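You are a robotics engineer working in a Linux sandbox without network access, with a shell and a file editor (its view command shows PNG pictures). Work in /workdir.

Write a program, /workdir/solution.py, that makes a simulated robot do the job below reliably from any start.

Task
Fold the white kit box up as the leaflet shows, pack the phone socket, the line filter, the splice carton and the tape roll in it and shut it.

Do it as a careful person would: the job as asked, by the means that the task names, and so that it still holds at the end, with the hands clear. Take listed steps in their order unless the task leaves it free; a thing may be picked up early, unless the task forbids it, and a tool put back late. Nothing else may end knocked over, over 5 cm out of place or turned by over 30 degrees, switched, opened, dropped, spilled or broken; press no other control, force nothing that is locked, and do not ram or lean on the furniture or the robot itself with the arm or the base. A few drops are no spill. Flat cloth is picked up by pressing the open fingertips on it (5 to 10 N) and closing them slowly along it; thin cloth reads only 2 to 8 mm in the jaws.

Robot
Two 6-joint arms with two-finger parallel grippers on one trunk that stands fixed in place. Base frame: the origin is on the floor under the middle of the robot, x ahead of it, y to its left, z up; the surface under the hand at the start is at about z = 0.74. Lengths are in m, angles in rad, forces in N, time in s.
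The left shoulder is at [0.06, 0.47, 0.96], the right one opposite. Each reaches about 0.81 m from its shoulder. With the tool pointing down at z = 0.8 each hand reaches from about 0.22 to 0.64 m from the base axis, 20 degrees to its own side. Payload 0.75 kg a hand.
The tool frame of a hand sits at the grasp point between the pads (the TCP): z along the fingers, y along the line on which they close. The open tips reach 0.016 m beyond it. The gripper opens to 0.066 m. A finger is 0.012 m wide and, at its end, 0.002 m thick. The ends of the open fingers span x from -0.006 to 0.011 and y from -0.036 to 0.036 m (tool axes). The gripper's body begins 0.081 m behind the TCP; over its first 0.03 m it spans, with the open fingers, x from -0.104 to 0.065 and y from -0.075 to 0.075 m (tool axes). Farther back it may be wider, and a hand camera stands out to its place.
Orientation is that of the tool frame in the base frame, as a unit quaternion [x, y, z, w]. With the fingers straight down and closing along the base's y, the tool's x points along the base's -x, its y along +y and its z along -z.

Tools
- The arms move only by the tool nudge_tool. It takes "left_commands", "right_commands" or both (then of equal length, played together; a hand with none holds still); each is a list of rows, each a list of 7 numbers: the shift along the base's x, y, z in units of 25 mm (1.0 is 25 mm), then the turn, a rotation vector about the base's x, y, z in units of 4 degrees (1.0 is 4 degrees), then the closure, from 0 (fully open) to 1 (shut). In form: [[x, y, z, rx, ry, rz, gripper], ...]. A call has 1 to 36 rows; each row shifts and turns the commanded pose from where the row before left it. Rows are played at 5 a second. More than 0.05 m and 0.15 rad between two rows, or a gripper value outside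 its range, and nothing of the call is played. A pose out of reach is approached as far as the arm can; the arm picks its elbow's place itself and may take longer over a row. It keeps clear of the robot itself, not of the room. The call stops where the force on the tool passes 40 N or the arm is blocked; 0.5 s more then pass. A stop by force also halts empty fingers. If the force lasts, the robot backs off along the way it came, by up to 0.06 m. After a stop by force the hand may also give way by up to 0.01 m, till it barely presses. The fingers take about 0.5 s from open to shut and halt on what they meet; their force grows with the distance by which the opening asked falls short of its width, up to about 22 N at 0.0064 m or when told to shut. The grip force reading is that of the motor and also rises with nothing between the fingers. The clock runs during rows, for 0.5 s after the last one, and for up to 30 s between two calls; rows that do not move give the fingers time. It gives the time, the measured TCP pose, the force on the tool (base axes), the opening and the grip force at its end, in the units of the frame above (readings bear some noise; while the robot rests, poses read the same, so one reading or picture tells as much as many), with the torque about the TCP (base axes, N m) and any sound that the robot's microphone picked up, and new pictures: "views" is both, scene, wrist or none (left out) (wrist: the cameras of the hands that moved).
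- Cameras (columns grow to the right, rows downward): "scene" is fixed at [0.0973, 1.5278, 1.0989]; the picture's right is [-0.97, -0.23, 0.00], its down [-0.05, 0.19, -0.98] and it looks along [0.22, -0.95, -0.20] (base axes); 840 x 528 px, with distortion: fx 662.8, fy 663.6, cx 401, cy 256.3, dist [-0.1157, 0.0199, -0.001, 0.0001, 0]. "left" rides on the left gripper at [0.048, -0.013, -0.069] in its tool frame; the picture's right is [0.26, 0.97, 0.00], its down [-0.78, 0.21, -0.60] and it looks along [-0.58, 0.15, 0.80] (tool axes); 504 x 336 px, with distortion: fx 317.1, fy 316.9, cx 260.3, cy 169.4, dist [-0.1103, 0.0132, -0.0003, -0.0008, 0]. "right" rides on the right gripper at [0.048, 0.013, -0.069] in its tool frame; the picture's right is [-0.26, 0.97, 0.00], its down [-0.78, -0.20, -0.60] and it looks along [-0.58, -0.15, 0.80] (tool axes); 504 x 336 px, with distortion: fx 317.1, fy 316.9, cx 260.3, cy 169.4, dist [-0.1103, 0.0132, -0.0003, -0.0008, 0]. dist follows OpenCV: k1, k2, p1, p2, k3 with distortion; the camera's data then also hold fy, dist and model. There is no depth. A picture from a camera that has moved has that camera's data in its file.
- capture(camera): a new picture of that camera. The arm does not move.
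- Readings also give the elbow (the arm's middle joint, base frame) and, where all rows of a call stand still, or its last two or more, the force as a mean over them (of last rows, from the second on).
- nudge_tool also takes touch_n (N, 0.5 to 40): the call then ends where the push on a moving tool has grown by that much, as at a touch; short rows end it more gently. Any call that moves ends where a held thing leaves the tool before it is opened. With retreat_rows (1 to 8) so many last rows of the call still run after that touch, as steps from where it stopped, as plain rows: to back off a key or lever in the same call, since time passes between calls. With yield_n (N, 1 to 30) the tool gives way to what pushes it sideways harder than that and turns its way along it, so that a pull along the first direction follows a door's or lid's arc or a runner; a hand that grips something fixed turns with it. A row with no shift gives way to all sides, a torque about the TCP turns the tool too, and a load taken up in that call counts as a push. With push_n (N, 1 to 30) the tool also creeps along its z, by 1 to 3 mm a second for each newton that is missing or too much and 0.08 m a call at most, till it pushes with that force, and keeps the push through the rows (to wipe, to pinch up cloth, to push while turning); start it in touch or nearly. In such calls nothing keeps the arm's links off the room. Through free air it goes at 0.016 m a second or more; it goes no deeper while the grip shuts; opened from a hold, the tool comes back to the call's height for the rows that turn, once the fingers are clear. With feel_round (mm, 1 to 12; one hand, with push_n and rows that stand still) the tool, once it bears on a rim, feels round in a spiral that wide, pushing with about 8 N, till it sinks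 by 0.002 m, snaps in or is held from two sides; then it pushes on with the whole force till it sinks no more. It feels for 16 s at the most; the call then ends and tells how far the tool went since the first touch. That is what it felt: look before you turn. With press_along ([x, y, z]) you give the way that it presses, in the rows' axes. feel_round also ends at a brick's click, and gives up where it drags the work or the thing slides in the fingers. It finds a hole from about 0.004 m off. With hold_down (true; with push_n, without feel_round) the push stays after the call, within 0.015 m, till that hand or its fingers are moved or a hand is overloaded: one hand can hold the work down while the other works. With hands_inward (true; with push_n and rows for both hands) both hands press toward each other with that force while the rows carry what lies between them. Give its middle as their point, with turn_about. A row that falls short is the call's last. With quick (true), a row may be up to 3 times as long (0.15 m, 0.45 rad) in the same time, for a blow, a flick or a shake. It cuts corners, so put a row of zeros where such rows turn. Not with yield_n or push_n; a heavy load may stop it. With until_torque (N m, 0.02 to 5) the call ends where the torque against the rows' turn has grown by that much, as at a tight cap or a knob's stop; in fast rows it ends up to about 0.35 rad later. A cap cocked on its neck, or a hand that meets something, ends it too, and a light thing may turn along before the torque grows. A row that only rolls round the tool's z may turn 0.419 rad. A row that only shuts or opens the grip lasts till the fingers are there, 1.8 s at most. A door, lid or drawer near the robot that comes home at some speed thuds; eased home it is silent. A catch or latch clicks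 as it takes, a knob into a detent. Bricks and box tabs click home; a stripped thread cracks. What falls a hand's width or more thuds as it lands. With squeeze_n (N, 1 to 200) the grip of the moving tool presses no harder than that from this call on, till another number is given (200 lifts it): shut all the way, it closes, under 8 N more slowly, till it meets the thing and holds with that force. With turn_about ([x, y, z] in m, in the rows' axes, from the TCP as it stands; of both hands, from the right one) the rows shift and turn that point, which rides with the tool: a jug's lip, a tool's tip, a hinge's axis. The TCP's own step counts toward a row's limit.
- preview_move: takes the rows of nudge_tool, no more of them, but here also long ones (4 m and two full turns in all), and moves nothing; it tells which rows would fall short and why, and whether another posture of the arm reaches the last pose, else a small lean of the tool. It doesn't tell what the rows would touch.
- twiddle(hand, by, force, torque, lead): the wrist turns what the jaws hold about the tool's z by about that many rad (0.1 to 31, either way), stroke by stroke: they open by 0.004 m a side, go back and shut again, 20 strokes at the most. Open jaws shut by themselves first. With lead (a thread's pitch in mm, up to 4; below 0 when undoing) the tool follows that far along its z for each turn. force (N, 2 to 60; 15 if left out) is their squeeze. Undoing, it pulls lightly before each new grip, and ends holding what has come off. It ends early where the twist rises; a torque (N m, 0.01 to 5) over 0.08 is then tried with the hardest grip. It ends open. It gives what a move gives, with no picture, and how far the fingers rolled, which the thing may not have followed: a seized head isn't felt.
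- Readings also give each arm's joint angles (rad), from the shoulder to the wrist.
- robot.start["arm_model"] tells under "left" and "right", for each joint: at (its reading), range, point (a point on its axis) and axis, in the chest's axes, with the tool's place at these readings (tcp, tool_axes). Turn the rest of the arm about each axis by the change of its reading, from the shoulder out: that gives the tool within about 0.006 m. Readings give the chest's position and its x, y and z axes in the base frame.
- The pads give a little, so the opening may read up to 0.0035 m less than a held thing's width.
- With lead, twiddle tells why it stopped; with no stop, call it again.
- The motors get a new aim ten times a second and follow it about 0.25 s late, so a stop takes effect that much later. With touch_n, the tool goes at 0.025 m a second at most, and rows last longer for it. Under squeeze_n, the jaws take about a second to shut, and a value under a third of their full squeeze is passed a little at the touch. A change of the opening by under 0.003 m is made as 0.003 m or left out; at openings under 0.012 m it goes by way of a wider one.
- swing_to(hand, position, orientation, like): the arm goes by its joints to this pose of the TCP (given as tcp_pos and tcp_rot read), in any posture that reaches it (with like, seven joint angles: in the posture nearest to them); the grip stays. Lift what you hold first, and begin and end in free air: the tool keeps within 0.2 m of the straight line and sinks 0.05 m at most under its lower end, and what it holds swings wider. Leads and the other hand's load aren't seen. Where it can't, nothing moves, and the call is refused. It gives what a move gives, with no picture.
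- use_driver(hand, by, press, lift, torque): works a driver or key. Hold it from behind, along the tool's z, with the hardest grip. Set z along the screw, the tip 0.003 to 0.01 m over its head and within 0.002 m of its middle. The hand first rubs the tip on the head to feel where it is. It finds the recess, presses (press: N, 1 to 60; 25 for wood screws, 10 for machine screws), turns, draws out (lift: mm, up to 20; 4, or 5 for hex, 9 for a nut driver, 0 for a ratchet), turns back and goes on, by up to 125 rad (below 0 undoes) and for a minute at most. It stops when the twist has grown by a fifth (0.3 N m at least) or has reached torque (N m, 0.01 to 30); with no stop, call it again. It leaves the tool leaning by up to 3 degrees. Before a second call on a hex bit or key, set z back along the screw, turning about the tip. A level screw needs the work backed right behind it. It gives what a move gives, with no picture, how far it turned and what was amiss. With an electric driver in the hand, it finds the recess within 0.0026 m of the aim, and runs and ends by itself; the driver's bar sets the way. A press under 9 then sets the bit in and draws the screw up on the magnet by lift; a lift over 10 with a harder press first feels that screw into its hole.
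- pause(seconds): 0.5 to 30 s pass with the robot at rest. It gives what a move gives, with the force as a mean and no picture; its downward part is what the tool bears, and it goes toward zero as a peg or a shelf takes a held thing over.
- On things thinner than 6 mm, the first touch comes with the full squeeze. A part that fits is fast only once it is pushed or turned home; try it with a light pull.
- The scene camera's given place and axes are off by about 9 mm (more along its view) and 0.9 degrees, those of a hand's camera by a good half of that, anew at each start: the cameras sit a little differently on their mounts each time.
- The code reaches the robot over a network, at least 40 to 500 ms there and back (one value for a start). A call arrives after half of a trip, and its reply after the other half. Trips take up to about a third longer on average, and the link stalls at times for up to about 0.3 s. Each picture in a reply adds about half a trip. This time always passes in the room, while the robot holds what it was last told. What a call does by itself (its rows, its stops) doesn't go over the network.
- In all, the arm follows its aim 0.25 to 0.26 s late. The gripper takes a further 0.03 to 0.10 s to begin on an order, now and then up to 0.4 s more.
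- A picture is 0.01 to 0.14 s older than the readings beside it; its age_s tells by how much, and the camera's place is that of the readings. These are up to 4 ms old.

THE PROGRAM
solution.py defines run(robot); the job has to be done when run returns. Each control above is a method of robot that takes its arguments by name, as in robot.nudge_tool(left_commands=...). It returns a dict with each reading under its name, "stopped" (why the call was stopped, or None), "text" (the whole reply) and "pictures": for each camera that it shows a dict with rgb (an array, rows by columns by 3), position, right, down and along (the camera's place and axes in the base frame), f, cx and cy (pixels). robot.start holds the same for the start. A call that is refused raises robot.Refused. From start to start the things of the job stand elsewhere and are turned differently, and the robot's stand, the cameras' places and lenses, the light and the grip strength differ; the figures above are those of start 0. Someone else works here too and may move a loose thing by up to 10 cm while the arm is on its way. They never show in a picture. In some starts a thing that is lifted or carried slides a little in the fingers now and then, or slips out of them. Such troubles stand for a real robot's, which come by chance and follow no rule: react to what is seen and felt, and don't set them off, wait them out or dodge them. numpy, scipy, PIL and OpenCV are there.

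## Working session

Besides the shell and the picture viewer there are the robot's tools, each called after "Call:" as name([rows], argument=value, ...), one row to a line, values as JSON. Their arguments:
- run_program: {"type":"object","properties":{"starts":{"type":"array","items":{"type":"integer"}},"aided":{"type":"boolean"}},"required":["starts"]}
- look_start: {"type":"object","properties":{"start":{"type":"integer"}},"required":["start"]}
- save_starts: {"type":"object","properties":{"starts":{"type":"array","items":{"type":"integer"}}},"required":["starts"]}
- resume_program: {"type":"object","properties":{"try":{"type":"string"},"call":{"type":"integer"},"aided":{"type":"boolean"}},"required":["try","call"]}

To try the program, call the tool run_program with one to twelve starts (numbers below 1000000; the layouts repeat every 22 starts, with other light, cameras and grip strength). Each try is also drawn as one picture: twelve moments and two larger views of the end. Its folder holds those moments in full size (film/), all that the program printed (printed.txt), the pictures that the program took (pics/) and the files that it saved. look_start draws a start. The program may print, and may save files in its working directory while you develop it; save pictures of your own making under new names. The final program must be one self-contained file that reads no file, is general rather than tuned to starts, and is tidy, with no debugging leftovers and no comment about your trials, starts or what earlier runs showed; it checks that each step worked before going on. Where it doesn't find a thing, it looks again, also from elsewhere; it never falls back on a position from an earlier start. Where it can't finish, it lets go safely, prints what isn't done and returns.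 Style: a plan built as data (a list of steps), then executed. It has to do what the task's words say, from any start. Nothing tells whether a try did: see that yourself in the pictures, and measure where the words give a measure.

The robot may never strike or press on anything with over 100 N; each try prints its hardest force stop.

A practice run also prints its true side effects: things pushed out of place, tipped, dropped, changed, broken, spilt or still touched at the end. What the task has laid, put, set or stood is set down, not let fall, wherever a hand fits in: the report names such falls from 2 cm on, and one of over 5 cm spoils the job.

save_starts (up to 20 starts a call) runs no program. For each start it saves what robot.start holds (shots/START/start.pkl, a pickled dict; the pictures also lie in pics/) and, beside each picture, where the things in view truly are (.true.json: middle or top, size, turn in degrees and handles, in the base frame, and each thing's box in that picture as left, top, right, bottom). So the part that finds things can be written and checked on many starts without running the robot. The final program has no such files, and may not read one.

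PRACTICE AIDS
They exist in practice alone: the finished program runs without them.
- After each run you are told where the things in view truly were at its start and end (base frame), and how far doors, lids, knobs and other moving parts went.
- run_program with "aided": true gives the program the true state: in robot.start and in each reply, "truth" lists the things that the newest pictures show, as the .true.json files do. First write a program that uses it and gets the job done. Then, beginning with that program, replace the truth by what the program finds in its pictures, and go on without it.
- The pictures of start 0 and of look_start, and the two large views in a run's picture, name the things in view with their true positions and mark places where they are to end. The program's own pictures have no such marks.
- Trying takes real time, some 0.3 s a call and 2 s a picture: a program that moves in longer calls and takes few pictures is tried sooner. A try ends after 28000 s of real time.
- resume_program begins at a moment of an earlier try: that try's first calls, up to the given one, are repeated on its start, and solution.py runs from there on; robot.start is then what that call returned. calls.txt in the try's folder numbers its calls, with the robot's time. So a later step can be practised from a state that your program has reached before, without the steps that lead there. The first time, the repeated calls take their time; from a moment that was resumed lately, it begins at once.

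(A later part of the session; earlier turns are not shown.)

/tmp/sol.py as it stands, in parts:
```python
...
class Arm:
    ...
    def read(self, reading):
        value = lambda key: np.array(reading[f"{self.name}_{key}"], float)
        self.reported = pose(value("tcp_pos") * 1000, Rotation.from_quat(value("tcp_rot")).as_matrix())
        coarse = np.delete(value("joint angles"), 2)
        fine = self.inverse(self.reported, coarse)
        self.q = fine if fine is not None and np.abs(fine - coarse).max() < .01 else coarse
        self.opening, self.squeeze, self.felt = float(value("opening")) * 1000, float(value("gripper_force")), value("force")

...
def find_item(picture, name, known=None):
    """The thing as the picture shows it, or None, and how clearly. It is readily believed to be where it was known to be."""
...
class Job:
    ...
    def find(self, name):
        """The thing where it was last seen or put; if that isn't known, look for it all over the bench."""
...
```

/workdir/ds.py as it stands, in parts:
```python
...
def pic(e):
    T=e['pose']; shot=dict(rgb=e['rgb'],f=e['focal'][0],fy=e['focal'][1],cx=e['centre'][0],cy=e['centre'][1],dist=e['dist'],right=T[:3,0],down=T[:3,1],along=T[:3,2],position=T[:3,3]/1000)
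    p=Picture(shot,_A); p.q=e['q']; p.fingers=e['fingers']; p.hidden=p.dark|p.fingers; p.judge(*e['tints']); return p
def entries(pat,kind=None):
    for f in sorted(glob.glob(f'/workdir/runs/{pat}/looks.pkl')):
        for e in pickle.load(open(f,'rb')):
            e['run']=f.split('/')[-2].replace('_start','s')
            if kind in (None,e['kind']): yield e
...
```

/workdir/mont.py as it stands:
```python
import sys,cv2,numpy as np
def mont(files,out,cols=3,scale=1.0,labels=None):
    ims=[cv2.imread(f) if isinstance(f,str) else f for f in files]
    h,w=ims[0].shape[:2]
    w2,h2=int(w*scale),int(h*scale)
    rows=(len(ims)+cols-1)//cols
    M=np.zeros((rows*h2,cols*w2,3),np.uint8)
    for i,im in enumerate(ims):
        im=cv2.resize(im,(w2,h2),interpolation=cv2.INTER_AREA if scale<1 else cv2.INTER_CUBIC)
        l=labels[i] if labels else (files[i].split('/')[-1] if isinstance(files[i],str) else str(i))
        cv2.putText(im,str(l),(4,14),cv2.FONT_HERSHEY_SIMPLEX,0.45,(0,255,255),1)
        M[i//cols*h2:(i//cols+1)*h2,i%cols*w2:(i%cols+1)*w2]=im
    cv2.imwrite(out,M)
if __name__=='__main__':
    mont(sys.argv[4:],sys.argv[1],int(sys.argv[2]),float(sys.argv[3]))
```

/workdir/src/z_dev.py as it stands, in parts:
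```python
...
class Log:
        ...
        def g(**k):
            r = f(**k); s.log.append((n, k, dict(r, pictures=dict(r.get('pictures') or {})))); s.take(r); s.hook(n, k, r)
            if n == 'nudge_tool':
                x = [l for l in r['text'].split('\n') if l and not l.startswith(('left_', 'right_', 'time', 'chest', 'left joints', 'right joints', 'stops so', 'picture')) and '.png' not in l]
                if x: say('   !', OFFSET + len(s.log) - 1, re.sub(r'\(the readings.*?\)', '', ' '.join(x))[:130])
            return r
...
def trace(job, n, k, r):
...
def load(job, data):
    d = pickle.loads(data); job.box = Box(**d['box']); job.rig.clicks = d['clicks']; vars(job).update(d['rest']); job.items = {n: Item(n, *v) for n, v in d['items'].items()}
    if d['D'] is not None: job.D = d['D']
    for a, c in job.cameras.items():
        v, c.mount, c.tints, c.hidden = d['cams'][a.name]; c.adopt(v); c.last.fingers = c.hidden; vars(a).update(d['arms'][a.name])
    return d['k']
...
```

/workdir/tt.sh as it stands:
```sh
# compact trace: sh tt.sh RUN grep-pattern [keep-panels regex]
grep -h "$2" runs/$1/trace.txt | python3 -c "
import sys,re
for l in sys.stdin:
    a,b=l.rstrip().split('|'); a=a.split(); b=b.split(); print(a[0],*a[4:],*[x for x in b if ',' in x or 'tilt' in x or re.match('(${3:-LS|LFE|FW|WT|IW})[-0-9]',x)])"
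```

```bash
cd /workdir && cat > an60.py <<'E'
import glob,re,sys
for d in sorted(sum([glob.glob(f'runs/{r}_*') for r in sys.argv[1:]],[])):
    t=open(d+'/out.txt').read(); 
    seq=lambda k: ' '.join(dict.fromkeys(m for m in re.findall(rf' {k}(-?\d+(?:/-?\d+)?)(?= |$)',t[t.find('# 9 '):t.find('# 12 ')],re.M) if int(m.split('/')[0])>45))
    last={}
    for l in open(d+'/trace.txt'):
        if 'lid_shut' in l: break
        last.update(re.findall(r' ([A-Z]+)(-?\d+)',l.split('|')[1]))
    else: continue
    print(d[5:],'LW',seq('LW'),'| RW',seq('RW'),'|',*[k+last.get(k,'') for k in('LW','RW','LS','RS','FL')],'SITS' if 'sits on its' in t else '',t.strip().split('|')[-1][-30:])
E
python3 an60.py 058 060 062 064 066; grep -h "lid_shut" runs/066_start235/trace.txt | head -8 | cut -c1-200
```

```text
058_start14 LW 50/51 79/79 103/95 | RW 61/60 90/90 | LW89 RW90 LS91 RS91 FL69  BE90 WT87 BW88 LID94 LW89 RW90
058_start4 LW 53/52 83/83 95/95 | RW 65/65 96/93 | LW90 RW92 LS91 RS91 FL69  BE90 WT86 BW88 LID94 LW90 RW92
060_start22 LW 74/74 95/95 | RW 74/73 95/94 | LW90 RW94 LS91 RS90 FL68  BE90 WT94 BW88 LID94 LW90 RW94
062_start112 LW 52/51 81/81 95/95 | RW 60/60 91/90 | LW90 RW84 LS91 RS91 FL62   WT88 BW2 LID-2 LW90 RW84 FL74
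062_start115 LW 54/54 83/83 97/96 | RW 78/78 96/95 | LW91 RW95 LS90 RS91 FL70  BE90 WT87 BW88 LID94 LW91 RW95
062_start119 LW 51/51 81/81 93/93 | RW 72/71 94/94 | LW89 RW94 LS91 RS90 FL69  BE90 WT90 BW88 LID94 LW89 RW94
062_start121 LW 48/49 76/76 92/92 | RW 60/60 89/89 | LW90 RW89 LS91 RS90 FL69  BE90 WT87 BW89 LID92 LW90 RW89
062_start122 LW 72/73 93/93 | RW 52/51 51/51 82/82 90/96 96/96 | LW90 RW95 LS91 RS91 FL69  BE90 WT87 BW89 LID93 LW90 RW95
064_start112 LW 55/55 85/85 | RW 72/71 94/93 | LW85 RW93 LS91 RS91 FL66  WT96 BW33 LID14 LW82 RW93 FL66
064_start113 LW 58/59 90/90 89/90 | RW 62/62 90/90 | LW90 RW90 LS91 RS91 FL72  BE90 WT90 BW88 LID94 LW90 RW90
064_start116 LW 60/60 92/92 | RW 62/62 92/92 | LW90 RW92 LS90 RS91 FL73  BE90 WT96 BW88 LID94 LW90 RW92
064_start118 LW 58/58 96/96 | RW 54/54 82/82 96/96 97/96 | LW89 RW96 LS91 RS91 FL71  BE90 WT96 BW88 LID93 LW89 RW96
064_start123 LW 57/56 82/82 93/93 | RW 60/60 91/91 | LW90 RW90 LS91 RS91 FL69  BE90 WT90 BW88 LID94 LW90 RW90
064_start127 LW 59/59 91/91 | RW 74/73 94/94 | LW90 RW93 LS91 RS90 FL72  BE90 WT89 BW88 LID94 LW90 RW93
064_start131 LW 55/56 85/85 | RW 72/72 93/93 | LW85 RW92 LS91 RS90 FL59  WT90 BW32 LID14 LW83 RW92 FL60
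066_start220 LW 61/62 92/92 | RW 59/58 89/89 | LW90 RW88 LS91 RS91 FL69  BE90 WT88 BW88 LID94 LW90 RW89
066_start221 LW 56/56 85/84 95/95 | RW 60/60 92/90 | LW89 RW89 LS91 RS91 FL63  WT90 BW88 LID94 LW90 RW89 FL86
066_start222 LW 58/58 89/88 | RW 74/73 92/92 | LW88 RW92 LS90 RS90 FL67  BE90 WT92 BW88 LID94 LW88 RW92
066_start230 LW 62/62 94/94 | RW 62/62 95/95 | LW89 RW95 LS91 RS91 FL65  BE90 WT89 BW88 LID94 LW89 RW95
066_start232 LW 59/59 89/89 | RW 71/70 95/94 | LW89 RW94 LS91 RS91 FL68  BE90 WT89 BW88 LID94 LW89 RW94
066_start235 LW 59/59 90/90 | RW 58/57 88/87 | LW90 RW87 LS91 RS91 FL67 SITS FW90 WT90 IW89 BW91 LID36 LW90
066_start238 LW 53/53 82/82 94/94 | RW 59/58 89/88 | LW90 RW88 LS91 RS91 FL69  BE90 WT89 BW88 LID94 LW90 RW88
066_start239 LW 60/60 90/90 | RW 72/71 91/93 | LW90 RW92 LS90 RS91 FL70  BE90 WT96 BW88 LID94 LW90 RW92
066_start240 LW 56/56 84/84 96/96 | RW 56/55 84/84 95/95 | LW90 RW95 LS91 RS91 FL69  BE90 WT91 BW88 LID94 LW90 RW95
066_start241 LW 58/58 88/88 | RW 60/60 88/88 | LW88 RW87 LS90 RS91 FL68 SITS FW90 WT87 IW92 BW91 LID36 RW85
c602 t1586 lid_shut:1743 work:2154 l[-5,352,150]e[-5,-2,-3] w4.9/4 g0 F7 | -0.2,1.2,-0.1 LS91 RS91 LBE87 RBE88 BW21 LID-2 LW90 RW87 FL67
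c603 t1591 lid_shut:1744 work:2154 r[1,-125,94]e[1,0,-1] w56.0/56 g0 F9 | -0.2,1.2,-0.1 LS91 RS91 LFE90 RFE90 FW90 WT90 IW89 BW20 LID-2 LW90 FL67
c604 t1593 lid_shut:1746 work:2154 r[1,-101,34]e[1,-1,0] w56.0/56 g0 F12 | -0.2,1.2,-0.1 LS91 RS91 LFE90 RFE90 FW90 WT90 IW89 BW20 LID-2 LW90 FL67
c605 t1599 lid_shut:1747 work:2154 l[-5,114,182]e[-5,1,-3] w4.9/4 g0 F8 | -0.2,1.1,-0.0 RS91 LFE90 RFE90 FW90 WT90 IW89 BW81 LID6 LW90 RW87 FL67
c606 t1602 lid_shut:1748 work:2154 l[-4,104,51]e[-4,1,-1] w19.7/20 g0 F8 | 0.1,-0.4,0.2 LFE90 RFE90 LBE90 RBE90 FW90 WT90 IW89 BW88 LID2 LW90
c607 t1605 lid_shut:1749 work:2154 l[12,88,61]e[11,21,3] w64.4/66 g0 F25 | 11.3,-16.8,-1.6 LFE90 RFE90 LBE113 RBE113 FW90 WT90 IW89 BW91 LID36 LW90
c627 t1715 lid_shut:1743 work:2154 l[-4,261,246]e[-4,-1,-2] w3.8/4 g0 F4 | -0.2,2.9,0.1 LS90 RS91 LBE87 RBE88 WT90 BW34 LID14 LW90 RW86 FL67
c628 t1720 lid_shut:1744 work:2154 r[1,-126,94]e[1,-1,0] w56.0/56 g0 F10 | -0.2,2.9,0.1 LS90 RS91 LFE90 RFE90 FW90 WT90 IW89 BW34 LID14 LW90 FL67
```

```bash
cd /workdir && sed -n '/# 18 /,$p' runs/066_start236/out.txt | cut -c1-150 | head -40; sh tt.sh 066_start236 "^c4[12][0-9] "; python3 - <<'E'
import pickle,numpy as np
L=pickle.load(open('/workdir/runs/066_start236/log.pkl','rb'))
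for c in (426,427,428):
    n,k,r=L[c]; print(c,{a:(np.round(v,2).tolist() if 'commands' in a else v) for a,v in k.items()}); print(r['text'][:420]); print(r['right_joint angles'])
E
```

```text
# 18 inner wall rolled and its tabs home c409 t1241
   ! 428 right hand out of reach, approached as far as the arm can: row 1 (row 1: the arm can't take that pose from this posture; short by 
  TROUBLE c428 a move was stopped: out of reach
  look c439 0.95 d8.6 0.1,3.8,-0.1 FW92/90 WT84/179 LS89/89 RS89/89 LFE87/90 RFE87/90
  look c440+ 0.93 d8.8 0.2,1.3,-0.1 FW89/90 WT84/179 LS88/89 RS90/89 LFE85/90 RFE92/90
  look c441++ 0.95 d1.8 0.1,-0.2,-0.1 FW88/90 WT88/179 LS88/89 RS89/89 LFE83/90 RFE82/90
  look c447 0.77 d1.3 0.3,-0.6,0.3
  look c448+ 0.81 d0.6 0.2,0.6,0.1
  look c449++ 0.83 d0.5 0.3,0.6,-0.1
   ! 461 right hand out of reach, approached as far as the arm can: row 1 (row 1: the arm can't take that pose from this posture; short by 
  TROUBLE c461 a move was stopped: out of reach
   ! 463 stopped in row 4 (left hand): the force on the tool passed its limit at 40 N ; the commanded pose is now the measured one
  look c472 0.96 d0.9 0.8,-0.1,0.2 FW17 WT130/179
  look c473+ 0.87 d1.6 0.7,0.0,0.2 FW88/90 WT64/179
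  look c474++ 0.88 d4.3 0.7,-0.0,0.2 FW88/90 WT58/179
  look c475++ 0.88 d3.6 0.6,0.2,0.1 FL69/68 RS89/89 RW93/94 LS89/89 LW92/92 FW89 WT56/83
  look c476++ 0.91 d0.9 0.7,0.9,0.2 FL69/68 RS89/89 RW94/94 LS90/89 LW92/92 FW89 WT55/83
  look c483 0.75 d1.0 0.4,1.4,0.2
  look c484+ 0.75 d0.8 0.4,1.1,0.1
  look c485++ 0.81 d0.6 0.5,0.7,0.2
   ! 496 right hand out of reach, approached as far as the arm can: row 1 (row 1: the arm can't take that pose from this posture; short by 
  TROUBLE c496 a move was stopped: out of reach
real 2197 sim 1654.5 | LS89 RS89 LFE90 RFE90 LBE-4 RBE-4 FW90 WT87 IW94
c410 l[0,60,102]e[0,-1,-1] w41.6/40 g0 F10 1.0,1.4,0.0 LS71 LFE69
c411 l[0,61,7]e[0,0,-1] w41.6/40 g0 F7 0.8,1.4,-0.1 LS71 LFE69 FW9
c412 l[0,61,3]e[0,0,0] w41.6/40 g1 F20 0.8,1.4,-0.1 LS71 LFE69 FW9
c413 r[-11,-180,70]e[-1,2,1] w65.8/66 g0 F8 1.1,1.4,0.0 LS71 LFE69 FW9 WT47 IW12
c414 r[-8,-92,66]e[2,-4,-1] w65.8/66 g0 F5 1.1,1.4,0.0 LS69 LFE81 FW69 WT47 IW12
c415 r[-6,-78,69]e[4,-3,-1] w65.8/66 g1 F12 1.1,1.4,0.0 LS70 LFE102 FW89 WT39 IW11
c416 r[-8,-82,61]e[2,-2,0] w46.0/46 g1 F4 1.1,1.4,0.0 LS72 LFE102 FW91 WT37 IW10
c417 r[-6,-75,57]e[4,4,13] w36.1/35 g0 F17 1.1,1.4,0.0 LS82 LFE110 FW93 WT51 IW26
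c418 r[-9,-88,66]e[1,-1,-1] w65.8/66 g0 F12 1.1,1.4,0.0 LS80 LFE86 FW74 WT47 IW12
c419 r[-6,-77,70]e[4,-2,0] w65.8/66 g1 F10 1.1,1.4,0.0 LS80 LFE99 FW91 WT43 IW12
c420 r[-7,-83,61]e[3,-2,0] w46.0/46 g0 F3 1.1,1.6,0.0 LS80 LFE98 FW90 WT43 IW12
c421 r[-8,-77,47]e[2,1,3] w34.8/35 g0 F16 1.3,1.6,-0.1 LS89 LFE90 FW90 WT79 IW18
c422 r[-6,-82,36]e[4,1,11] w23.7/26 g4 F10 1.3,1.6,-0.1 LS90 LFE90 FW90 WT98 IW29
c423 r[-8,-84,15]e[2,2,8] w20.3/22 g0 F16 1.3,1.6,-0.1 LS90 LFE90 FW90 WT102 IW58
c424 r[-8,-91,16]e[2,1,9] w5.5/0 g22 F16 1.9,1.8,0.0 LS89 LFE90 FW90 WT74 IW106
c425 r[-9,-91,13]e[1,2,6] w5.5/5 g22 F13 1.9,1.6,-0.1 LS89 LFE90 FW90 WT75 IW106
c426 r[-12,-94,1]e[-2,-1,-6] w11.4/11 g0 F8 1.3,1.0,-0.3 LS89 LFE90 FW90 WT81 IW98
c427 r[-13,-92,1]e[-3,0,-6] w6.0/0 g8 F13 1.1,0.6,-0.3 LS89 LFE90 FW90 WT82 IW98
c428 r[-13,-92,1]e[-3,0,-6] w6.0/12 g8 F2 1.1,0.6,-0.3 LS89 LFE90 FW90 WT82 IW98
c429 r[-13,-92,1]e[0,0,0] w17.7/18 g0 F0 1.1,0.6,-0.3 LS89 LFE90 FW90 WT82 IW97
426 {'right_commands': [[0.04, 0.07, 0.14, 0.1, -0.07, 0.01, 0.9], [0.04, 0.07, 0.14, 0.1, -0.07, 0.01, 0.88], [0.04, 0.06, 0.14, 0.1, -0.07, 0.01, 0.85], [0.04, 0.06, 0.14, 0.1, -0.07, 0.01, 0.83], [0.0, 0.0, 0.0, 0.0, -0.0, 0.0, 0.83]]}
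time_s: 1295.3
left_tcp_pos: [0.3767, 0.2074, 0.7555]
left_tcp_rot: [0.658, 0.698, -0.196, 0.203]
left_force: [-1.6, -0.1, 18.2]
left_ft_torque: [-0.08, 0.39, -0.03]
left_opening: 0.0416
left_gripper_force: 1.1
left_joint angles: [0.461, 0.538, 0.0, 2.105, 1.223, 0.527, -2.15]
left_elbow: [0.2441, 0.3789, 1.1868]
right_tcp_pos: [0.3666, 0.0543, 0.7622]
right_tcp_rot: [-0.013, 0.993, 0.016, 0.116]
right_force: [3.4, 7
[1.103, 1.086, 0.0, 0.792, -0.209, 1.134, 1.152]
427 {'right_commands': [[0.0, 0.0, 0.0, 0.0, -0.0, 0.0, 0.89], [0.0, 0.0, 0.0, 0.0, 0.0, 0.0, 0.94], [0.0, 0.0, 0.0, 0.0, 0.0, 0.0, 1.0], [0.0, 0.0, -0.0, -0.0, 0.0, 0.0, 1.0], [0.0, 0.0, 0.0, 0.0, 0.0, 0.0, 1.0], [0.0, 0.0, 0.0, 0.0, 0.0, 0.0, 1.0], [0.0, 0.0, 0.0, 0.0, 0.0, 0.0, 1.0], [-0.1, -0.15, -0.33, -0.25, 0.17, -0.02, 1.0], [-0.1, -0.16, -0.33, -0.25, 0.17, -0.02, 1.0], [-0.0, -0.0, -0.0, -0.0, -0.0, 0.0, 1.0], [0.0, 0.0, 0.0, 0.0, 0.0, 0.0, 1.0], [0.0, 0.0, 0.0, 0.0, 0.0, 0.0, 1.0]], 'squeeze_n': 6}
time_s: 1298.6
left_tcp_pos: [0.3766, 0.207, 0.7555]
left_tcp_rot: [0.659, 0.697, -0.196, 0.203]
left_force: [-1.1, -1.2, 18.3]
left_mean force: [-1.48, -0.77, 18.14]
left_ft_torque: [-0.15, 0.35, 0.01]
left_opening: 0.0416
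left_gripper_force: 0.5
left_joint angles: [0.461, 0.539, 0.0, 2.105, 1.225, 0.527, -2.15]
left_elbow: [0.2441, 0.3789, 1.1868]
right_tcp_pos: [0.366, 0.0557, 0.7624]
right_tcp_rot: [-0.013, 0.993
[1.105, 1.084, 0.0, 0.794, -0.206, 1.127, 1.154]
428 {'right_commands': [[0.0, -0.0, 0.0, -0.0, 0.0, 0.0, 0.95], [0.0, 0.0, 0.0, 0.0, 0.0, 0.0, 0.91], [0.0, 0.0, 0.0, 0.0, 0.0, 0.0, 0.86], [0.0, 0.0, 0.0, 0.0, 0.0, 0.0, 0.82], [0.2, 0.32, 0.66, 0.5, -0.33, 0.05, 0.82]]}
time_s: 1300.1
left_tcp_pos: [0.3766, 0.2071, 0.7555]
left_tcp_rot: [0.659, 0.697, -0.196, 0.203]
left_force: [-2.1, -0.8, 18.1]
left_ft_torque: [-0.1, 0.4, -0.01]
left_opening: 0.0416
left_gripper_force: 0.8
left_joint angles: [0.461, 0.539, 0.0, 2.105, 1.223, 0.527, -2.15]
left_elbow: [0.2441, 0.3789, 1.1868]
right_tcp_pos: [0.3662, 0.0556, 0.7625]
right_tcp_rot: [-0.013, 0.993, 0.02, 0.117]
right_force: [-0.4, -1.
[1.105, 1.084, 0.0, 0.794, -0.208, 1.127, 1.154]
```

```bash
cd /workdir && python3 - <<'E'
import pickle,numpy as np,re,glob
for run,cs in (('066_start236',(428,461,496)),('066_start241',(407,)),('066_start222',(427,)),('066_start236',(198,))):
  L=pickle.load(open(f'/workdir/runs/{run}/log.pkl','rb'))
  for c in cs:
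    n,k,r=L[c]; print(run,c,[l for l in r['text'].split('\n') if not l.startswith(('left_','right_','time','chest'))], r['right_elbow'], r['left_elbow'],r['right_joint angles'])
E
sh tt.sh 066_start241 "^c40[2-8] "; sh tt.sh 066_start222 "^c42[0-8] "; sh tt.sh 066_start236 "^c19[3-9] " LW;  grep -h "^c198 " runs/066_start236/trace.txt | cut -c1-60; grep -h "^c427 " runs/066_start222/trace.txt | cut -c1-60
```

```text
066_start236 428 ["right hand out of reach, approached as far as the arm can: row 1 (row 1: the arm can't take that pose from this posture; short by 0.0 m and 0.052 rad)", "right joints allow a turn about the tool's z of: [1.92, -4.189]", 'stops so far: 1, the hardest at 40 N'] [0.1921, -0.208, 1.0482] [0.2441, 0.3789, 1.1868] [1.105, 1.084, 0.0, 0.794, -0.208, 1.127, 1.154]
066_start236 461 ["right hand out of reach, approached as far as the arm can: row 1 (row 1: the arm can't take that pose from this posture; short by 0.0 m and 0.052 rad)", "right joints allow a turn about the tool's z of: [1.571, -4.363]", 'stops so far: 1, the hardest at 40 N'] [0.167, -0.2052, 1.0703] [0.2461, 0.3789, 1.1851] [1.189, 1.007, 0.0, 1.018, -0.555, 0.941, 1.447]
066_start236 496 ["right hand out of reach, approached as far as the arm can: row 1 (row 1: the arm can't take that pose from this posture; short by 0.0 m and 0.052 rad)", "right joints allow a turn about the tool's z of: [1.571, -4.363]", 'stops so far: 2, the hardest at 40 N'] [0.166, -0.2039, 1.0669] [0.246, 0.3799, 1.185] [1.19, 1.018, 0.0, 0.993, -0.545, 0.956, 1.445]
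066_start241 407 ["right hand out of reach, approached as far as the arm can: row 1 (row 1: the arm can't take that pose from this posture; short by 0.0 m and 0.052 rad)", "right joints allow a turn about the tool's z of: [1.745, -4.189]"] [0.181, -0.2058, 1.057] [0.2441, 0.3769, 1.186] [1.14, 1.052, 0.0, 0.883, -0.363, 1.061, 1.227]
066_start222 427 ["right joints allow a turn about the tool's z of: [1.92, -4.189]", 'stops so far: 1, the hardest at 40 N', 'stopped in row 2 (left hand): the force on the tool passed its limit at 40 N (the readings are from after the stop); the commanded pose is now the measured one'] [0.201, -0.208, 1.0328] [0.2489, 0.3841, 1.1849] [1.077, 1.134, 0.0, 0.691, -0.188, 1.265, 1.152]
066_start236 198 ["left joints allow a turn about the tool's z of: [1.745, -4.363]", 'stops so far: 1, the hardest at 40 N', 'stopped in row 2 (left hand): the force on the tool passed its limit at 40 N (the readings are from after the stop); the commanded pose is now the measured one'] [0.0209, -0.4821, 1.2631] [0.2831, 0.415, 1.1622] [0.297, -0.33, 0.0, 2.047, -0.002, 1.377, 0.279]
c402 l[3,62,3]e[3,1,0] w41.0/40 g0 F18 r[-10,-84,9]e[0,2,2] w22.1/22 g0 F20 0.3,1.8,-0.2 LS90 LFE90 FW90 WT101 IW61
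c403 r[-9,-91,10]e[1,2,3] w5.4/0 g22 F7 0.5,2.0,-0.0 LS89 LFE90 FW90 WT74 IW107
c404 r[-12,-91,3]e[-2,2,-4] w6.2/5 g4 F9 0.5,1.6,0.1 LS89 LFE90 FW90 WT86 IW94
c405 r[-13,-92,2]e[-3,0,-5] w11.6/11 g1 F4 0.5,1.6,0.1 LS89 LFE90 FW90 WT86 IW93
c406 r[-13,-92,2]e[-3,1,-5] w5.9/0 g8 F13 0.3,0.8,-0.2 LS89 LFE90 FW90 WT88 IW92
c407 r[-13,-92,2]e[-3,1,-5] w5.9/12 g8 F1 0.3,0.8,-0.2 LS89 LFE90 FW90 WT88 IW92
c408 r[-13,-92,2]e[0,0,0] w17.8/18 g0 F1 0.3,0.8,-0.2 LS89 LFE90 FW90 WT88 IW92
c420 r[-7,-82,62]e[3,-1,1] w46.4/46 g0 F4 0.1,0.2,0.3 LS78 LFE103 FW93 WT40 IW10
c421 r[-7,-79,46]e[3,-1,3] w33.3/35 g0 F17 0.1,0.4,0.3 LS89 LFE90 FW90 WT80 IW16
c422 r[-4,-82,36]e[6,1,10] w26.2/26 g2 F15 0.1,0.8,0.4 LS90 LFE90 FW90 WT98 IW26
c423 r[-5,-85,12]e[5,1,5] w22.1/22 g1 F22 0.1,0.8,0.4 LS90 LFE90 FW90 WT101 IW58
c424 l[1,62,3]e[1,1,-1] w39.9/40 g0 F23 r[-8,-87,12]e[2,-1,5] w22.3/22 g1 F4 0.1,0.8,0.4 LS90 LFE90 FW90 WT100 IW61
c425 r[-8,-93,14]e[2,0,7] w5.6/0 g19 F20 0.1,0.6,0.4 LS89 LFE90 FW90 WT74 IW107
c426 r[-7,-93,14]e[3,0,7] w5.3/5 g30 F14 1.1,0.4,0.3 LS89 LFE90 FW90 WT74 IW107
c427 r[-11,-95,3]e[-1,-3,-4] w8.9/11 g0 F6 0.3,-1.2,-0.0 LS89 LFE90 FW90 WT81 IW99
c428 r[-11,-95,3]e[0,0,0] w8.9/9 g1 F6 0.3,-1.2,-0.0 LS89 LFE90 FW90 WT81 IW99
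c193 l[-102,259,4]e[0,-1,-1] w65.0/66 g0 F6 1.1,0.2,0.1
c194 l[-102,259,0]e[1,0,0] w64.7/66 g0 F23 1.1,0.2,0.1
c195 l[-103,259,0]e[-2,0,-1] w61.4/56 g6 F23 -0.7,0.7,0.3
c196 l[-99,259,12]e[0,-1,-2] w58.2/52 g5 F26 -0.7,0.7,0.3 LW33
c197 l[-90,259,20]e[0,-1,-2] w52.5/46 g6 F25 -0.8,0.5,0.2 LW63
c198 l[-92,259,22]e[-3,0,3] w61.4/54 g0 F7 -0.0,0.1,0.4 LW29
c199 l[-92,259,22]e[0,0,0] w60.6/61 g0 F5 0.1,0.1,0.3 LW29
c198 t612 release:1351 lift:1344 l[-92,259,22]e[-3,0,3] w61.
c427 t1158 click_tabs:1633 inner_wall_rolled:1664 r[-11,-95,
```

```bash
cd /workdir && grep -B3 -A3 CLING runs/066_start230/out.txt | cut -c1-100; grep -B3 -A3 CLING runs/066_start235/out.txt | cut -c1-100; sh tt.sh 066_start230 "^c1\(2[3-9]\|3[0-9]\|4[0-5]\) " "LS|RS"; sh tt.sh 066_start235 "^c1\(1[6-9]\|2[0-9]\) " "LS|RS"; cat an52.py
```

```text
  see c119 tape r 489,-158 e2,0
# 6 room to fold c119 t419
# 7 right side up c119 t419
  CLING c131 True [0.402, 0.167, 0.792]
  CLING c135 True [0.401, 0.167, 0.791]
  CLING c139 True [0.405, 0.165, 0.796]
  look c146 1.00 d0.7 -0.7,0.1,-0.1 RS21/21
  look c159 1.00 d0.7 -0.3,0.2,-0.1 RS34/34
  look c172 1.00 d0.7 -0.6,0.3,-0.1 RS58/58
  plan r line f n1 tilt12 skew0 -> 602,-180 
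# 7 right side up c99 t293
  look c113 1.00 d0.7 -0.6,-0.0,0.1 RS6/7
  CLING c124 True [0.39, 0.163, 0.79]
  look c130 1.00 d0.8 -0.2,0.5,0.1 RS25/25
  look c143 1.00 d0.8 -0.3,0.9,0.0 RS35/35
  look c151 1.00 d0.7 -0.2,0.5,-0.1
c123 l[115,10,4]e[2,0,1] w65.2/66 g0 F6 -1.0,0.8,-0.1 LS70
c124 l[114,10,-2]e[1,0,-1] w64.1/66 g0 F18 -1.0,1.2,-0.1 LS70
c125 l[112,11,-2]e[0,1,-1] w60.8/56 g6 F19 -1.0,1.2,-0.1 LS70
c126 l[106,12,11]e[-3,2,-2] w58.3/52 g6 F17 -3.9,1.7,0.5 LS70 RS29
c127 l[103,12,20]e[2,2,-2] w51.8/48 g4 F13 -4.0,1.7,0.3 LS70 RS50
c128 l[102,13,19]e[1,1,-1] w51.5/53 g0 F9 -4.3,2.7,0.1 LS70 RS21
c129 l[106,13,23]e[2,1,-1] w64.8/66 g0 F1 -5.0,3.2,-0.1 LS70 RS21
c130 l[115,13,38]e[3,1,-1] w65.5/66 g0 F6 3.9,1.9,0.9 tilt4 LS70 RS21
c131 l[114,16,63]e[2,4,-2] w65.5/66 g0 F10 3.5,4.1,1.2 tilt8 LS70 RS21
c132 l[105,14,23]e[1,2,-1] w64.8/66 g0 F10 -6.0,3.7,0.7 LS70 RS21
c133 l[105,12,23]e[1,0,-2] w64.4/66 g0 F16 -4.2,1.7,0.8 LS70 RS21
c134 l[113,14,39]e[1,2,-1] w65.5/66 g0 F6 3.2,1.4,1.7 tilt5 LS70 RS21
c135 l[112,15,62]e[0,3,-3] w65.5/66 g0 F11 3.1,3.8,1.7 tilt8 LS70 RS21
c136 l[106,15,23]e[2,3,-1] w64.8/66 g0 F10 -3.9,3.3,1.2 LS70 RS21
c137 l[104,13,23]e[1,1,-1] w64.4/66 g0 F10 -3.2,1.8,1.5 LS70 RS21
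c138 l[114,12,41]e[2,0,1] w65.5/66 g0 F6 6.0,-0.1,2.1 tilt5 LS70 RS21
c139 l[113,15,66]e[2,3,1] w65.5/66 g0 F10 6.6,2.1,2.4 tilt9 LS70 RS21
c140 l[104,15,23]e[0,3,-1] w65.2/66 g0 F8 -4.2,2.8,2.0 LS70 RS21
c141 l[103,12,23]e[0,0,-1] w64.1/66 g0 F14 -2.0,1.1,1.8 LS70 RS21
c142 l[114,12,42]e[2,0,2] w65.5/66 g0 F6 -2.5,1.3,1.7 LS70 RS21
c143 l[112,16,64]e[0,4,0] w65.5/66 g0 F9 -2.5,1.3,1.7 LS70 RS21
c144 l[114,9,72]e[0,-1,1] w65.5/66 g0 F12 -2.5,1.3,1.7 LS70 RS21
c145 r[-103,-560,260]e[1,2,2] w65.9/66 g0 F6 -2.5,1.3,1.7 LS70 RS21
c116 l[109,11,2]e[-3,1,-3] w65.8/66 g0 F12 -0.9,-0.2,0.2 LS72 RS6
c117 l[113,10,4]e[1,0,0] w65.8/66 g0 F12 -0.9,-0.2,0.2 LS72 RS6
c118 l[114,10,-1]e[1,0,-1] w65.5/66 g0 F25 -0.9,0.3,0.1 LS72 RS6
c119 l[111,10,-1]e[0,0,-1] w60.9/56 g3 F23 -0.9,0.3,0.1 LS72 RS7
c120 l[102,10,19]e[2,0,-3] w53.1/49 g3 F14 -1.8,0.1,0.3 LS72 RS57
c121 l[101,11,18]e[1,0,-1] w52.5/54 g0 F11 -1.9,0.4,0.1 LS72 RS25
c122 l[103,11,23]e[1,1,-1] w65.0/66 g0 F2 -4.0,1.4,0.0 LS72 RS25
c123 l[110,9,37]e[0,-1,-2] w65.8/66 g0 F6 2.1,-1.4,0.6 tilt4 LS72 RS25
c124 l[110,10,61]e[0,0,-3] w65.8/66 g0 F10 3.3,0.4,0.4 tilt8 LS72 RS25
c125 l[103,11,23]e[1,1,-1] w65.0/66 g0 F12 -4.6,1.4,0.1 LS72 RS25
c126 l[103,10,23]e[1,0,-1] w64.7/66 g0 F16 -3.8,0.2,0.2 LS72 RS25
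c127 l[114,9,38]e[3,-1,0] w65.8/66 g0 F5 -3.8,0.4,0.2 LS72 RS25
c128 l[112,13,63]e[2,2,-1] w65.8/66 g0 F10 -3.8,0.4,0.2 LS72 RS25
c129 l[114,10,70]e[1,0,0] w65.8/66 g0 F14 -3.8,0.4,0.2 LS72 RS25
# inset at the end of each lift / after relax, from the trace
import re,glob,sys,numpy as np
from collections import defaultdict
H={'LS':(0,-1,91,51.9),'RS':(0,1,91,51.9),'LW':(0,-1,87.5,45.1),'RW':(0,1,87.5,45.1),'FL':(1,1,328.7,44.7)}
N={'left side':'LS','right side':'RS','left wing':'LW','right wing':'RW','flap up':'FL'}
R=defaultdict(list)
for d in sorted(glob.glob(f'runs/{sys.argv[1]}_start*')):
    steps=[(int(m[2]),m[1]) for m in re.finditer(r'# \d+ (.*?) c(\d+)',open(d+'/out.txt').read())]
    T=open(d+'/trace.txt').read().split('\n')
    for i,l in enumerate(T):
        if ' release:' in l and ' lift:' in T[i-1].split('l[')[0] and 'release' not in T[i-1]:
            c=int(l.split()[0][1:]); name=[n for k,n in steps if k<=c][-1]; p=[v for k,v in N.items() if k in name]
            if not p: continue
            p=p[0]; ax,s,h,L=H[p]; o=[]
            for ll in (T[i-1],l,T[i+1]):
                m=re.search(r'l\[(.*?)\]e.*? w([\d.]+)/\S+ g(\d+).*\| (\S+,\S+)?( tilt\d+)?',ll); 
                if not m or not m[4]: o.append(None); continue
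                tip=np.array(eval(m[1]),float); w=float(m[2]); e=np.array(eval(m[4])); a=re.search(p+r'(-?\d+)',ll.split('|')[1]); a=int(a[1]) if a else 0
                y0=tip[1]; hinge=s*h+e[ax]+(-np.radians(e[2])*y0 if ax==0 else 0)
                roll=np.arcsin(np.clip((tip[2]-1)/(w/2),0,.75)); inset=s*(hinge-tip[ax])+w/2*np.cos(roll)
                o.append((round(inset,1),a,round(w),int(m[3]),m[5] or ''))
            if o[0] and o[1]: R[p].append(f"{o[0][0]:.0f}>{o[1][0]:.0f}(a{o[0][1]}>{o[1][1]})"+(' STUCK' if o[2] and o[2][4] and int(o[2][4][5:])>10 else ''))
for p in R: print(p,len(R[p]),' '.join(R[p]))
```

```bash
cd /workdir && sed -n '1,/# 5 /p' runs/066_start227/out.txt | cut -c1-120 | head -50; grep -h "transfer\|set_down" runs/066_start227/trace.txt | tail -22 | cut -c1-150; cat lk.py; python3 lk.py 066_start227 145 147
```

```text
# 0 blank found and left hand calibrated c0 t0
  look c19 1.00 d0.6 
  cal 14 [4.0, 4.0, 4.0, 2.0, 4.0, 6.0, 3.0, 4.0, 1.0, 3.0, 3.0, 3.0, 5.0, 3.0]
# 1 way clear for the blank c19 t80
  see c22 phone  401,-59 e1,-0
  see c22 line f 348,22 e0,1
  see c22 splice 510,-57 e2,1
  plan l phone  n71 tilt12 skew0 -> 422,636 
  see c26 splice 509,-57 e2,-0
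  see c26 phone  402,-57 e2,-0
  plan l phone  n71 tilt12 skew0 -> 422,636 
  plan l line f n59 tilt0 skew0 -> 350,708 
  see c37 line f 347,22 e1,-0
  plan l line f n59 tilt0 skew0 -> 350,708 
  plan l splice n54 tilt45 skew16 -> 470,732 
  see c48 splice 510,-54 e1,-1
  plan l splice n54 tilt45 skew16 -> 470,732 
# 2 left side up c58 t204
  look c66 0.98 d0.5 -0.3,0.1,0.1
  look c79 1.00 d0.6 -0.6,-0.2,0.0 LS12/13
  look c92 0.99 d0.6 -0.9,0.6,0.0 LS31/32
  look c105 0.99 d0.8 -1.1,0.0,0.1 LS55/55
  look c113 1.00 d0.5 -0.2,0.1,0.0
  look c123 0.98 d1.4 -0.2,-0.2,0.1 LS73/73 LFE9/-1 LBE-1/-1
  look c124+ 1.00 d0.5 -0.3,0.0,0.1 LS73/73 LFE-1/-1 LBE-1/-1
# 3 blank in the middle c124 t349
  look c132 1.00 d0.6 -0.5,-0.1,-0.0
# 4 right hand calibrated c132 t373
  look c144 1.00 d0.5 -0.1,0.2,0.0
  cal 6 [3.0, 5.0, 3.0, 3.0, 2.0, 4.0]
# 5 things found c144 t422
c34 t138 settle:375 transfer:1911 l[-201,377,18]e[-1,-1,0] w54.0/0 g20 F9 phon[0,-2,3]t0 | 0.1,-0.1,0.0 
c35 t140 transfer:1912 <genexpr>:1960 l[-202,377,7]e[-1,-1,2] w54.0/0 g20 F11 phon[-1,-2,4]t0 | 0.1,-0.1,0.0 
c36 t143 transfer:1914 <genexpr>:1960 l[-201,378,42]e[0,0,-1] w63.0/63 g0 F5 phon[-1,-3,-32]t0 | 0.1,-0.1,0.0 
c38 t151 transfer:1894 <genexpr>:1960 l[-105,-233,50]e[1,0,1] w63.0/62 g0 F12 line[0,1,-41]t0 | 0.0,0.2,0.1 
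c39 t152 transfer:1895 <genexpr>:1960 l[-106,-232,32]e[0,0,0] w63.0/62 g0 F3 line[1,0,-22]t0 | 0.0,0.2,0.1 
c40 t153 transfer:1898 <genexpr>:1960 l[-105,-232,4]e[1,0,0] w63.0/62 g0 F4 line[1,0,6]t0 | 0.0,0.2,0.1 
c41 t156 transfer:1901 <genexpr>:1960 l[-106,-231,2]e[0,2,-2] w38.9/0 g21 F6 line[2,-1,7]t0 | 0.0,0.2,0.1 
c42 t163 transfer:1906 <genexpr>:1960 l[-266,345,42]e[0,2,0] w38.9/0 g21 F7 line[3,0,6]t0 | 0.1,-0.1,0.0 
c43 t165 transfer:1906 <genexpr>:1960 l[-288,429,43]e[2,1,1] w38.9/0 g21 F7 line[2,-1,7]t0 | 0.2,-0.0,0.0 
c44 t166 settle:375 transfer:1911 l[-290,429,42]e[0,2,0] w38.9/0 g21 F9 line[3,-1,6]t0 | 0.2,-0.0,0.0 
c45 t168 transfer:1912 <genexpr>:1960 l[-290,429,4]e[0,1,0] w38.9/0 g21 F3 line[3,-1,6]t0 | 0.2,-0.0,0.0 
c46 t170 transfer:1914 <genexpr>:1960 l[-289,431,43]e[2,3,1] w47.9/48 g0 F5 line[1,-2,-33]t0 | 0.2,-0.0,0.0 
c49 t182 transfer:1894 <genexpr>:1960 l[73,-260,54]e[1,1,2] w65.9/66 g0 F16 spli[-1,-3,-44]t0 | 0.0,0.2,0.1 
c50 t183 transfer:1895 <genexpr>:1960 l[76,-261,40]e[4,0,5] w65.9/66 g0 F8 spli[-3,-1,-30]t0 | 0.0,0.2,0.1 
c51 t184 settle:375 transfer:1896 l[72,-261,34]e[0,1,-1] w65.9/66 g0 F3 spli[0,-2,-23]t0 | 0.0,0.2,0.1 
c52 t185 settle:375 transfer:1896 l[71,-263,33]e[-2,-1,-2] w65.9/66 g0 F17 spli[2,0,-23]t0 | 0.0,0.2,0.1 
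c53 t186 transfer:1898 <genexpr>:1960 l[71,-264,8]e[-2,-2,0] w65.9/66 g0 F12 spli[3,1,3]t0 | 0.0,0.2,0.1 
c54 t188 transfer:1901 <genexpr>:1960 l[72,-265,8]e[-1,-2,1] w45.0/0 g21 F14 spli[-1,-3,3]t0 | 0.0,0.2,0.1 
c55 t196 transfer:1906 <genexpr>:1960 l[-120,306,36]e[0,0,0] w45.0/0 g21 F6 spli[1,-2,2]t0 | 0.0,0.0,0.0 
c56 t199 transfer:1906 <genexpr>:1960 l[-181,485,45]e[1,2,-1] w45.0/0 g21 F11 spli[1,-2,3]t0 | 0.2,-0.0,0.0 
c57 t201 transfer:1912 <genexpr>:1960 l[-179,488,17]e[2,4,10] w43.6/0 g18 F17 spli[2,-2,6]t24 | 0.2,-0.0,0.0 
c58 t204 transfer:1914 <genexpr>:1960 l[-182,484,47]e[-1,1,0] w53.6/53 g0 F13 spli[6,0,-23]t23 | 0.2,-0.0,0.0 
# montage of kept pictures: python3 lk.py RUN call call ...   (draws the true box and the true items)
exec(open('/workdir/ds.py').read())
ES={e['call']:e for e in entries(sys.argv[1])}; ims=[]
for c in map(int,sys.argv[2:]):
    e=ES[c]; p=pic(e); im=np.ascontiguousarray(p.rgb[...,::-1]).copy()
    for n,t in e['items'].items():
        for q in p.project(Item(n,t[0],t[1],t[3]).points()[-40:]):
            if np.abs(q).max()<1e4: cv2.circle(im,tuple(map(int,q)),1,(255,0,255),-1)
    G=GRID[::4,::4]; b=bare_bench(p)[::4,::4]
    for q in p.project(G[b]+EZ*BENCH): cv2.circle(im,tuple(map(int,q)),1,(255,128,0),-1)
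    ims.append(im)
mont(ims,'/workdir/v/a.png',min(3,len(ims)),1,sys.argv[2:])
```

View /workdir/v/a.png

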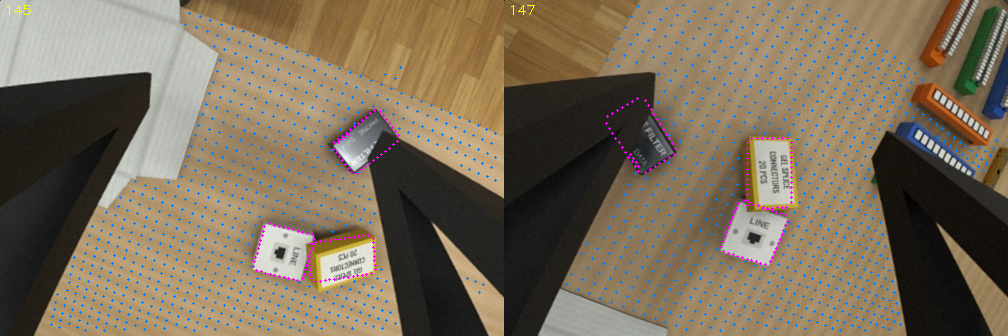

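```bash
cd /workdir && cat ds.py; python3 - <<'E'
import glob,re,numpy as np
v=[]
for d in sorted(glob.glob('runs/06[0246]_start*')):
    T=[l for l in open(d+'/trace.txt') if ' transfer:' in l.split('[')[0]]
    for a,b in zip(T,T[1:]):
        ma=re.search(r'e\[(.*?)\] w([\d.]+)/(\d+) g(\d+) F(\d+)',a); mb=re.search(r'e\[(.*?)\] w([\d.]+)/(\d+) g(\d+)',b)
        if ma and mb and ma[3]=='0' and int(mb[3])>20 and int(mb[4])<3 and int(a.split()[0][1:])+1==int(b.split()[0][1:]):
            z=int(ma[1].split(',')[2]); v.append(z)
            if z>3: print(d,a[:140].strip())
print(np.unique(v,return_counts=True))
E
cat > t21.py <<'E'
exec(open('/workdir/ds.py').read())
for e in entries('066_start227'):
    if e['kind']=='item' and e['call']>144:
        p=pic(e); t=e['items'].get('splice carton'); i,s=find_item(p,'splice carton')
        print(e['call'],round(float(s),2),i and (round(i.x),round(i.y),round(i.yaw)),t and np.round(t[:4]))
E
python3 t21.py | head -24
```

```text
# dataset of wrist pictures with truth from runs' looks.pkl
import pickle,glob,os,sys,time
exec(''.join(open(f).read() for f in sorted(glob.glob('/workdir/src/[a-m]_*.py'))))
from mont import mont
AB = {'left side':'LS','right side':'RS','left front ear':'LFE','right front ear':'RFE','left back ear':'LBE','right back ear':'RBE','front wall':'FW','wall top':'WT','inner wall':'IW','back wall':'BW','lid':'LID','left lid wing':'LW','right lid wing':'RW','lid flap':'FL'}
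class _A: q=np.zeros(6); reported=np.eye(4)
def pic(e):
    T=e['pose']; shot=dict(rgb=e['rgb'],f=e['focal'][0],fy=e['focal'][1],cx=e['centre'][0],cy=e['centre'][1],dist=e['dist'],right=T[:3,0],down=T[:3,1],along=T[:3,2],position=T[:3,3]/1000)
    p=Picture(shot,_A); p.q=e['q']; p.fingers=e['fingers']; p.hidden=p.dark|p.fingers; p.judge(*e['tints']); return p
def entries(pat,kind=None):
    for f in sorted(glob.glob(f'/workdir/runs/{pat}/looks.pkl')):
        for e in pickle.load(open(f,'rb')):
            e['run']=f.split('/')[-2].replace('_start','s')
            if kind in (None,e['kind']): yield e
def draw(p,b,T=None,k=2,im=None):
    if im is None: im=cv2.resize(np.ascontiguousarray(p.rgb[...,::-1]),None,fx=k,fy=k,interpolation=cv2.INTER_CUBIC)
    e=box_edges(p,b,T,cuts=True)
    for q,o in zip(e.pixels,e.outline):
        if np.abs(q).max()<1e4: cv2.circle(im,tuple(map(int,np.round((q+.5)*k-.5))),1,(0,200,0) if o else (0,0,255),-1)
    return im
def err(b,t): E=inv(b.frame)@t.frame; return np.array([E[0,3],E[1,3],heading(E)])
runs/060_start1025 c131 t361 transfer:1833 shuffle:2097 l[11,443,13]e[3,2,9] w53.9/0 g33 F32 phon[0,-1,-2]t0 | -0.3,-0.1,-0.3
runs/060_start22 c50 t167 transfer:1833 <genexpr>:1880 l[310,210,11]e[2,3,6] w51.2/0 g28 F11 tape[-2,2,-3]t1 | -0.1,0.1,-0.1
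runs/062_start115 c500 t1459 transfer:1845 pack:1915 r[-38,-168,11]e[1,-1,4] w52.8/0 g22 F12 tape[0,0,-3]t0 | -0.1,2.3,0.1 LS90 RS91 LFE90 RFE90 FW90 WT87 IW9
runs/062_start118 c53 t196 transfer:1845 <genexpr>:1893 l[-139,488,10]e[3,2,4] w43.1/0 g32 F12 spli[-2,-3,2]t1 | -0.1,-0.1,-0.1
runs/062_start123 c52 t180 transfer:1845 <genexpr>:1893 l[73,512,11]e[1,4,4] w54.0/0 g32 F13 phon[-2,0,0]t0 | -0.3,-0.1,-0.3
runs/064_start123 c46 t165 transfer:1885 <genexpr>:1933 l[142,386,10]e[3,1,4] w54.4/0 g33 F11 phon[0,1,1]t0 | 0.1,0.1,-0.0
runs/066_start222 c32 t121 transfer:1912 <genexpr>:1960 l[306,309,11]e[2,2,4] w39.1/0 g30 F10 line[-2,0,-2]t1 | -0.0,-0.0,-0.0
runs/066_start227 c57 t201 transfer:1912 <genexpr>:1960 l[-179,488,17]e[2,4,10] w43.6/0 g18 F17 spli[2,-2,6]t24 | 0.2,-0.0,0.0
runs/066_start236 c34 t143 transfer:1912 <genexpr>:1960 l[163,514,16]e[3,2,4] w44.2/0 g33 F9 spli[-2,4,-5]t0 | -0.2,-0.0,-0.1
runs/066_start239 c33 t135 transfer:1912 <genexpr>:1960 l[-162,383,11]e[4,1,4] w43.2/0 g23 F10 spli[0,2,2]t2 | 0.0,0.0,0.0
runs/066_start239 c556 t1547 transfer:1912 pack:1982 r[-35,-165,11]e[3,0,5] w52.0/0 g22 F13 tape[0,2,-4]t0 | 0.7,1.2,0.1 LS90 RS91 LFE90 RFE90 FW90 WT97 IW82
runs/066_start241 c498 t1421 transfer:1912 pack:1978 l[-44,-31,11]e[1,-1,6] w38.8/0 g32 F16 line[1,1,0]t0 | 0.8,0.1,0.0 LS90 RS91 LFE90 RFE90 LBE86 RBE88 FW90
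(array([-4, -3, -2, -1,  0,  1,  2,  3,  4,  5,  6,  9, 10]), array([ 1,  2, 16, 41, 90, 54, 26, 15,  7,  1,  2,  1,  1]))
145 0.47 (483, 734, -50) [476. 733. 765. -61.]
146 0.26 (498, 726, 25) [476. 733. 765. -61.]
147 0.41 (478, 735, -55) [476. 733. 765. -61.]
148 0.41 (479, 733, -56) [476. 733. 765. -61.]
149 0.39 (494, 726, 28) [476. 733. 765. -61.]
151 0.17 (246, 12, 2) [476. 733. 765. -61.]
152 0.0 None [476. 733. 765. -61.]
153 0.0 None [476. 733. 765. -61.]
155 0.0 None [476. 733. 765. -61.]
156 0.08 (250, 176, -93) [476. 733. 765. -61.]
158 0.14 (587, -296, -89) [476. 733. 765. -61.]
159 0.0 None [476. 733. 765. -61.]
161 0.0 None [476. 733. 765. -61.]
162 0.08 (240, 363, 0) [476. 733. 765. -61.]
163 0.2 (244, 338, -64) [476. 733. 765. -61.]
164 0.0 None [476. 733. 765. -61.]
165 0.46 (477, 736, -56) [476. 733. 765. -61.]
166 0.45 (479, 732, -58) [476. 733. 765. -61.]
167 0.0 None [476. 733. 765. -61.]
169 0.52 (474, 734, -66) [476. 733. 765. -61.]
170 0.37 (493, 726, 26) [476. 733. 765. -61.]
171 0.44 (477, 736, -57) [476. 733. 765. -61.]
172 0.44 (478, 733, -57) [476. 733. 765. -61.]
174 0.0 None [476. 733. 765. -61.]
```

```bash
cd /workdir && python3 - <<'E'
import glob,re
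for d in sorted(glob.glob('runs/06[246]_start*')):
    last={}; out=[]
    for l in open(d+'/trace.txt'):
        if 'lid_shut' in l: break
        for k,v in re.findall(r' (LW|RW|FL)(-?\d+)',l.split('|')[1]):
            v=int(v); w=l.split()
            if k in last and last[k]>(60 if k=='FL' else 84) and last[k]<100 and v<last[k]-1 and not re.search('fold:|lift:|release|rises|back_wall_up',l): out.append(f"{k}{last[k]}>{v}@{w[0]},{w[2].split(':')[0]},{w[3].split(':')[0]}")
            last[k]=v
    if out: print(d[5:],*out)
E
```

```text
062_start112 RW90>84@c429,picture_from,overlook FL68>62@c429,picture_from,overlook
```

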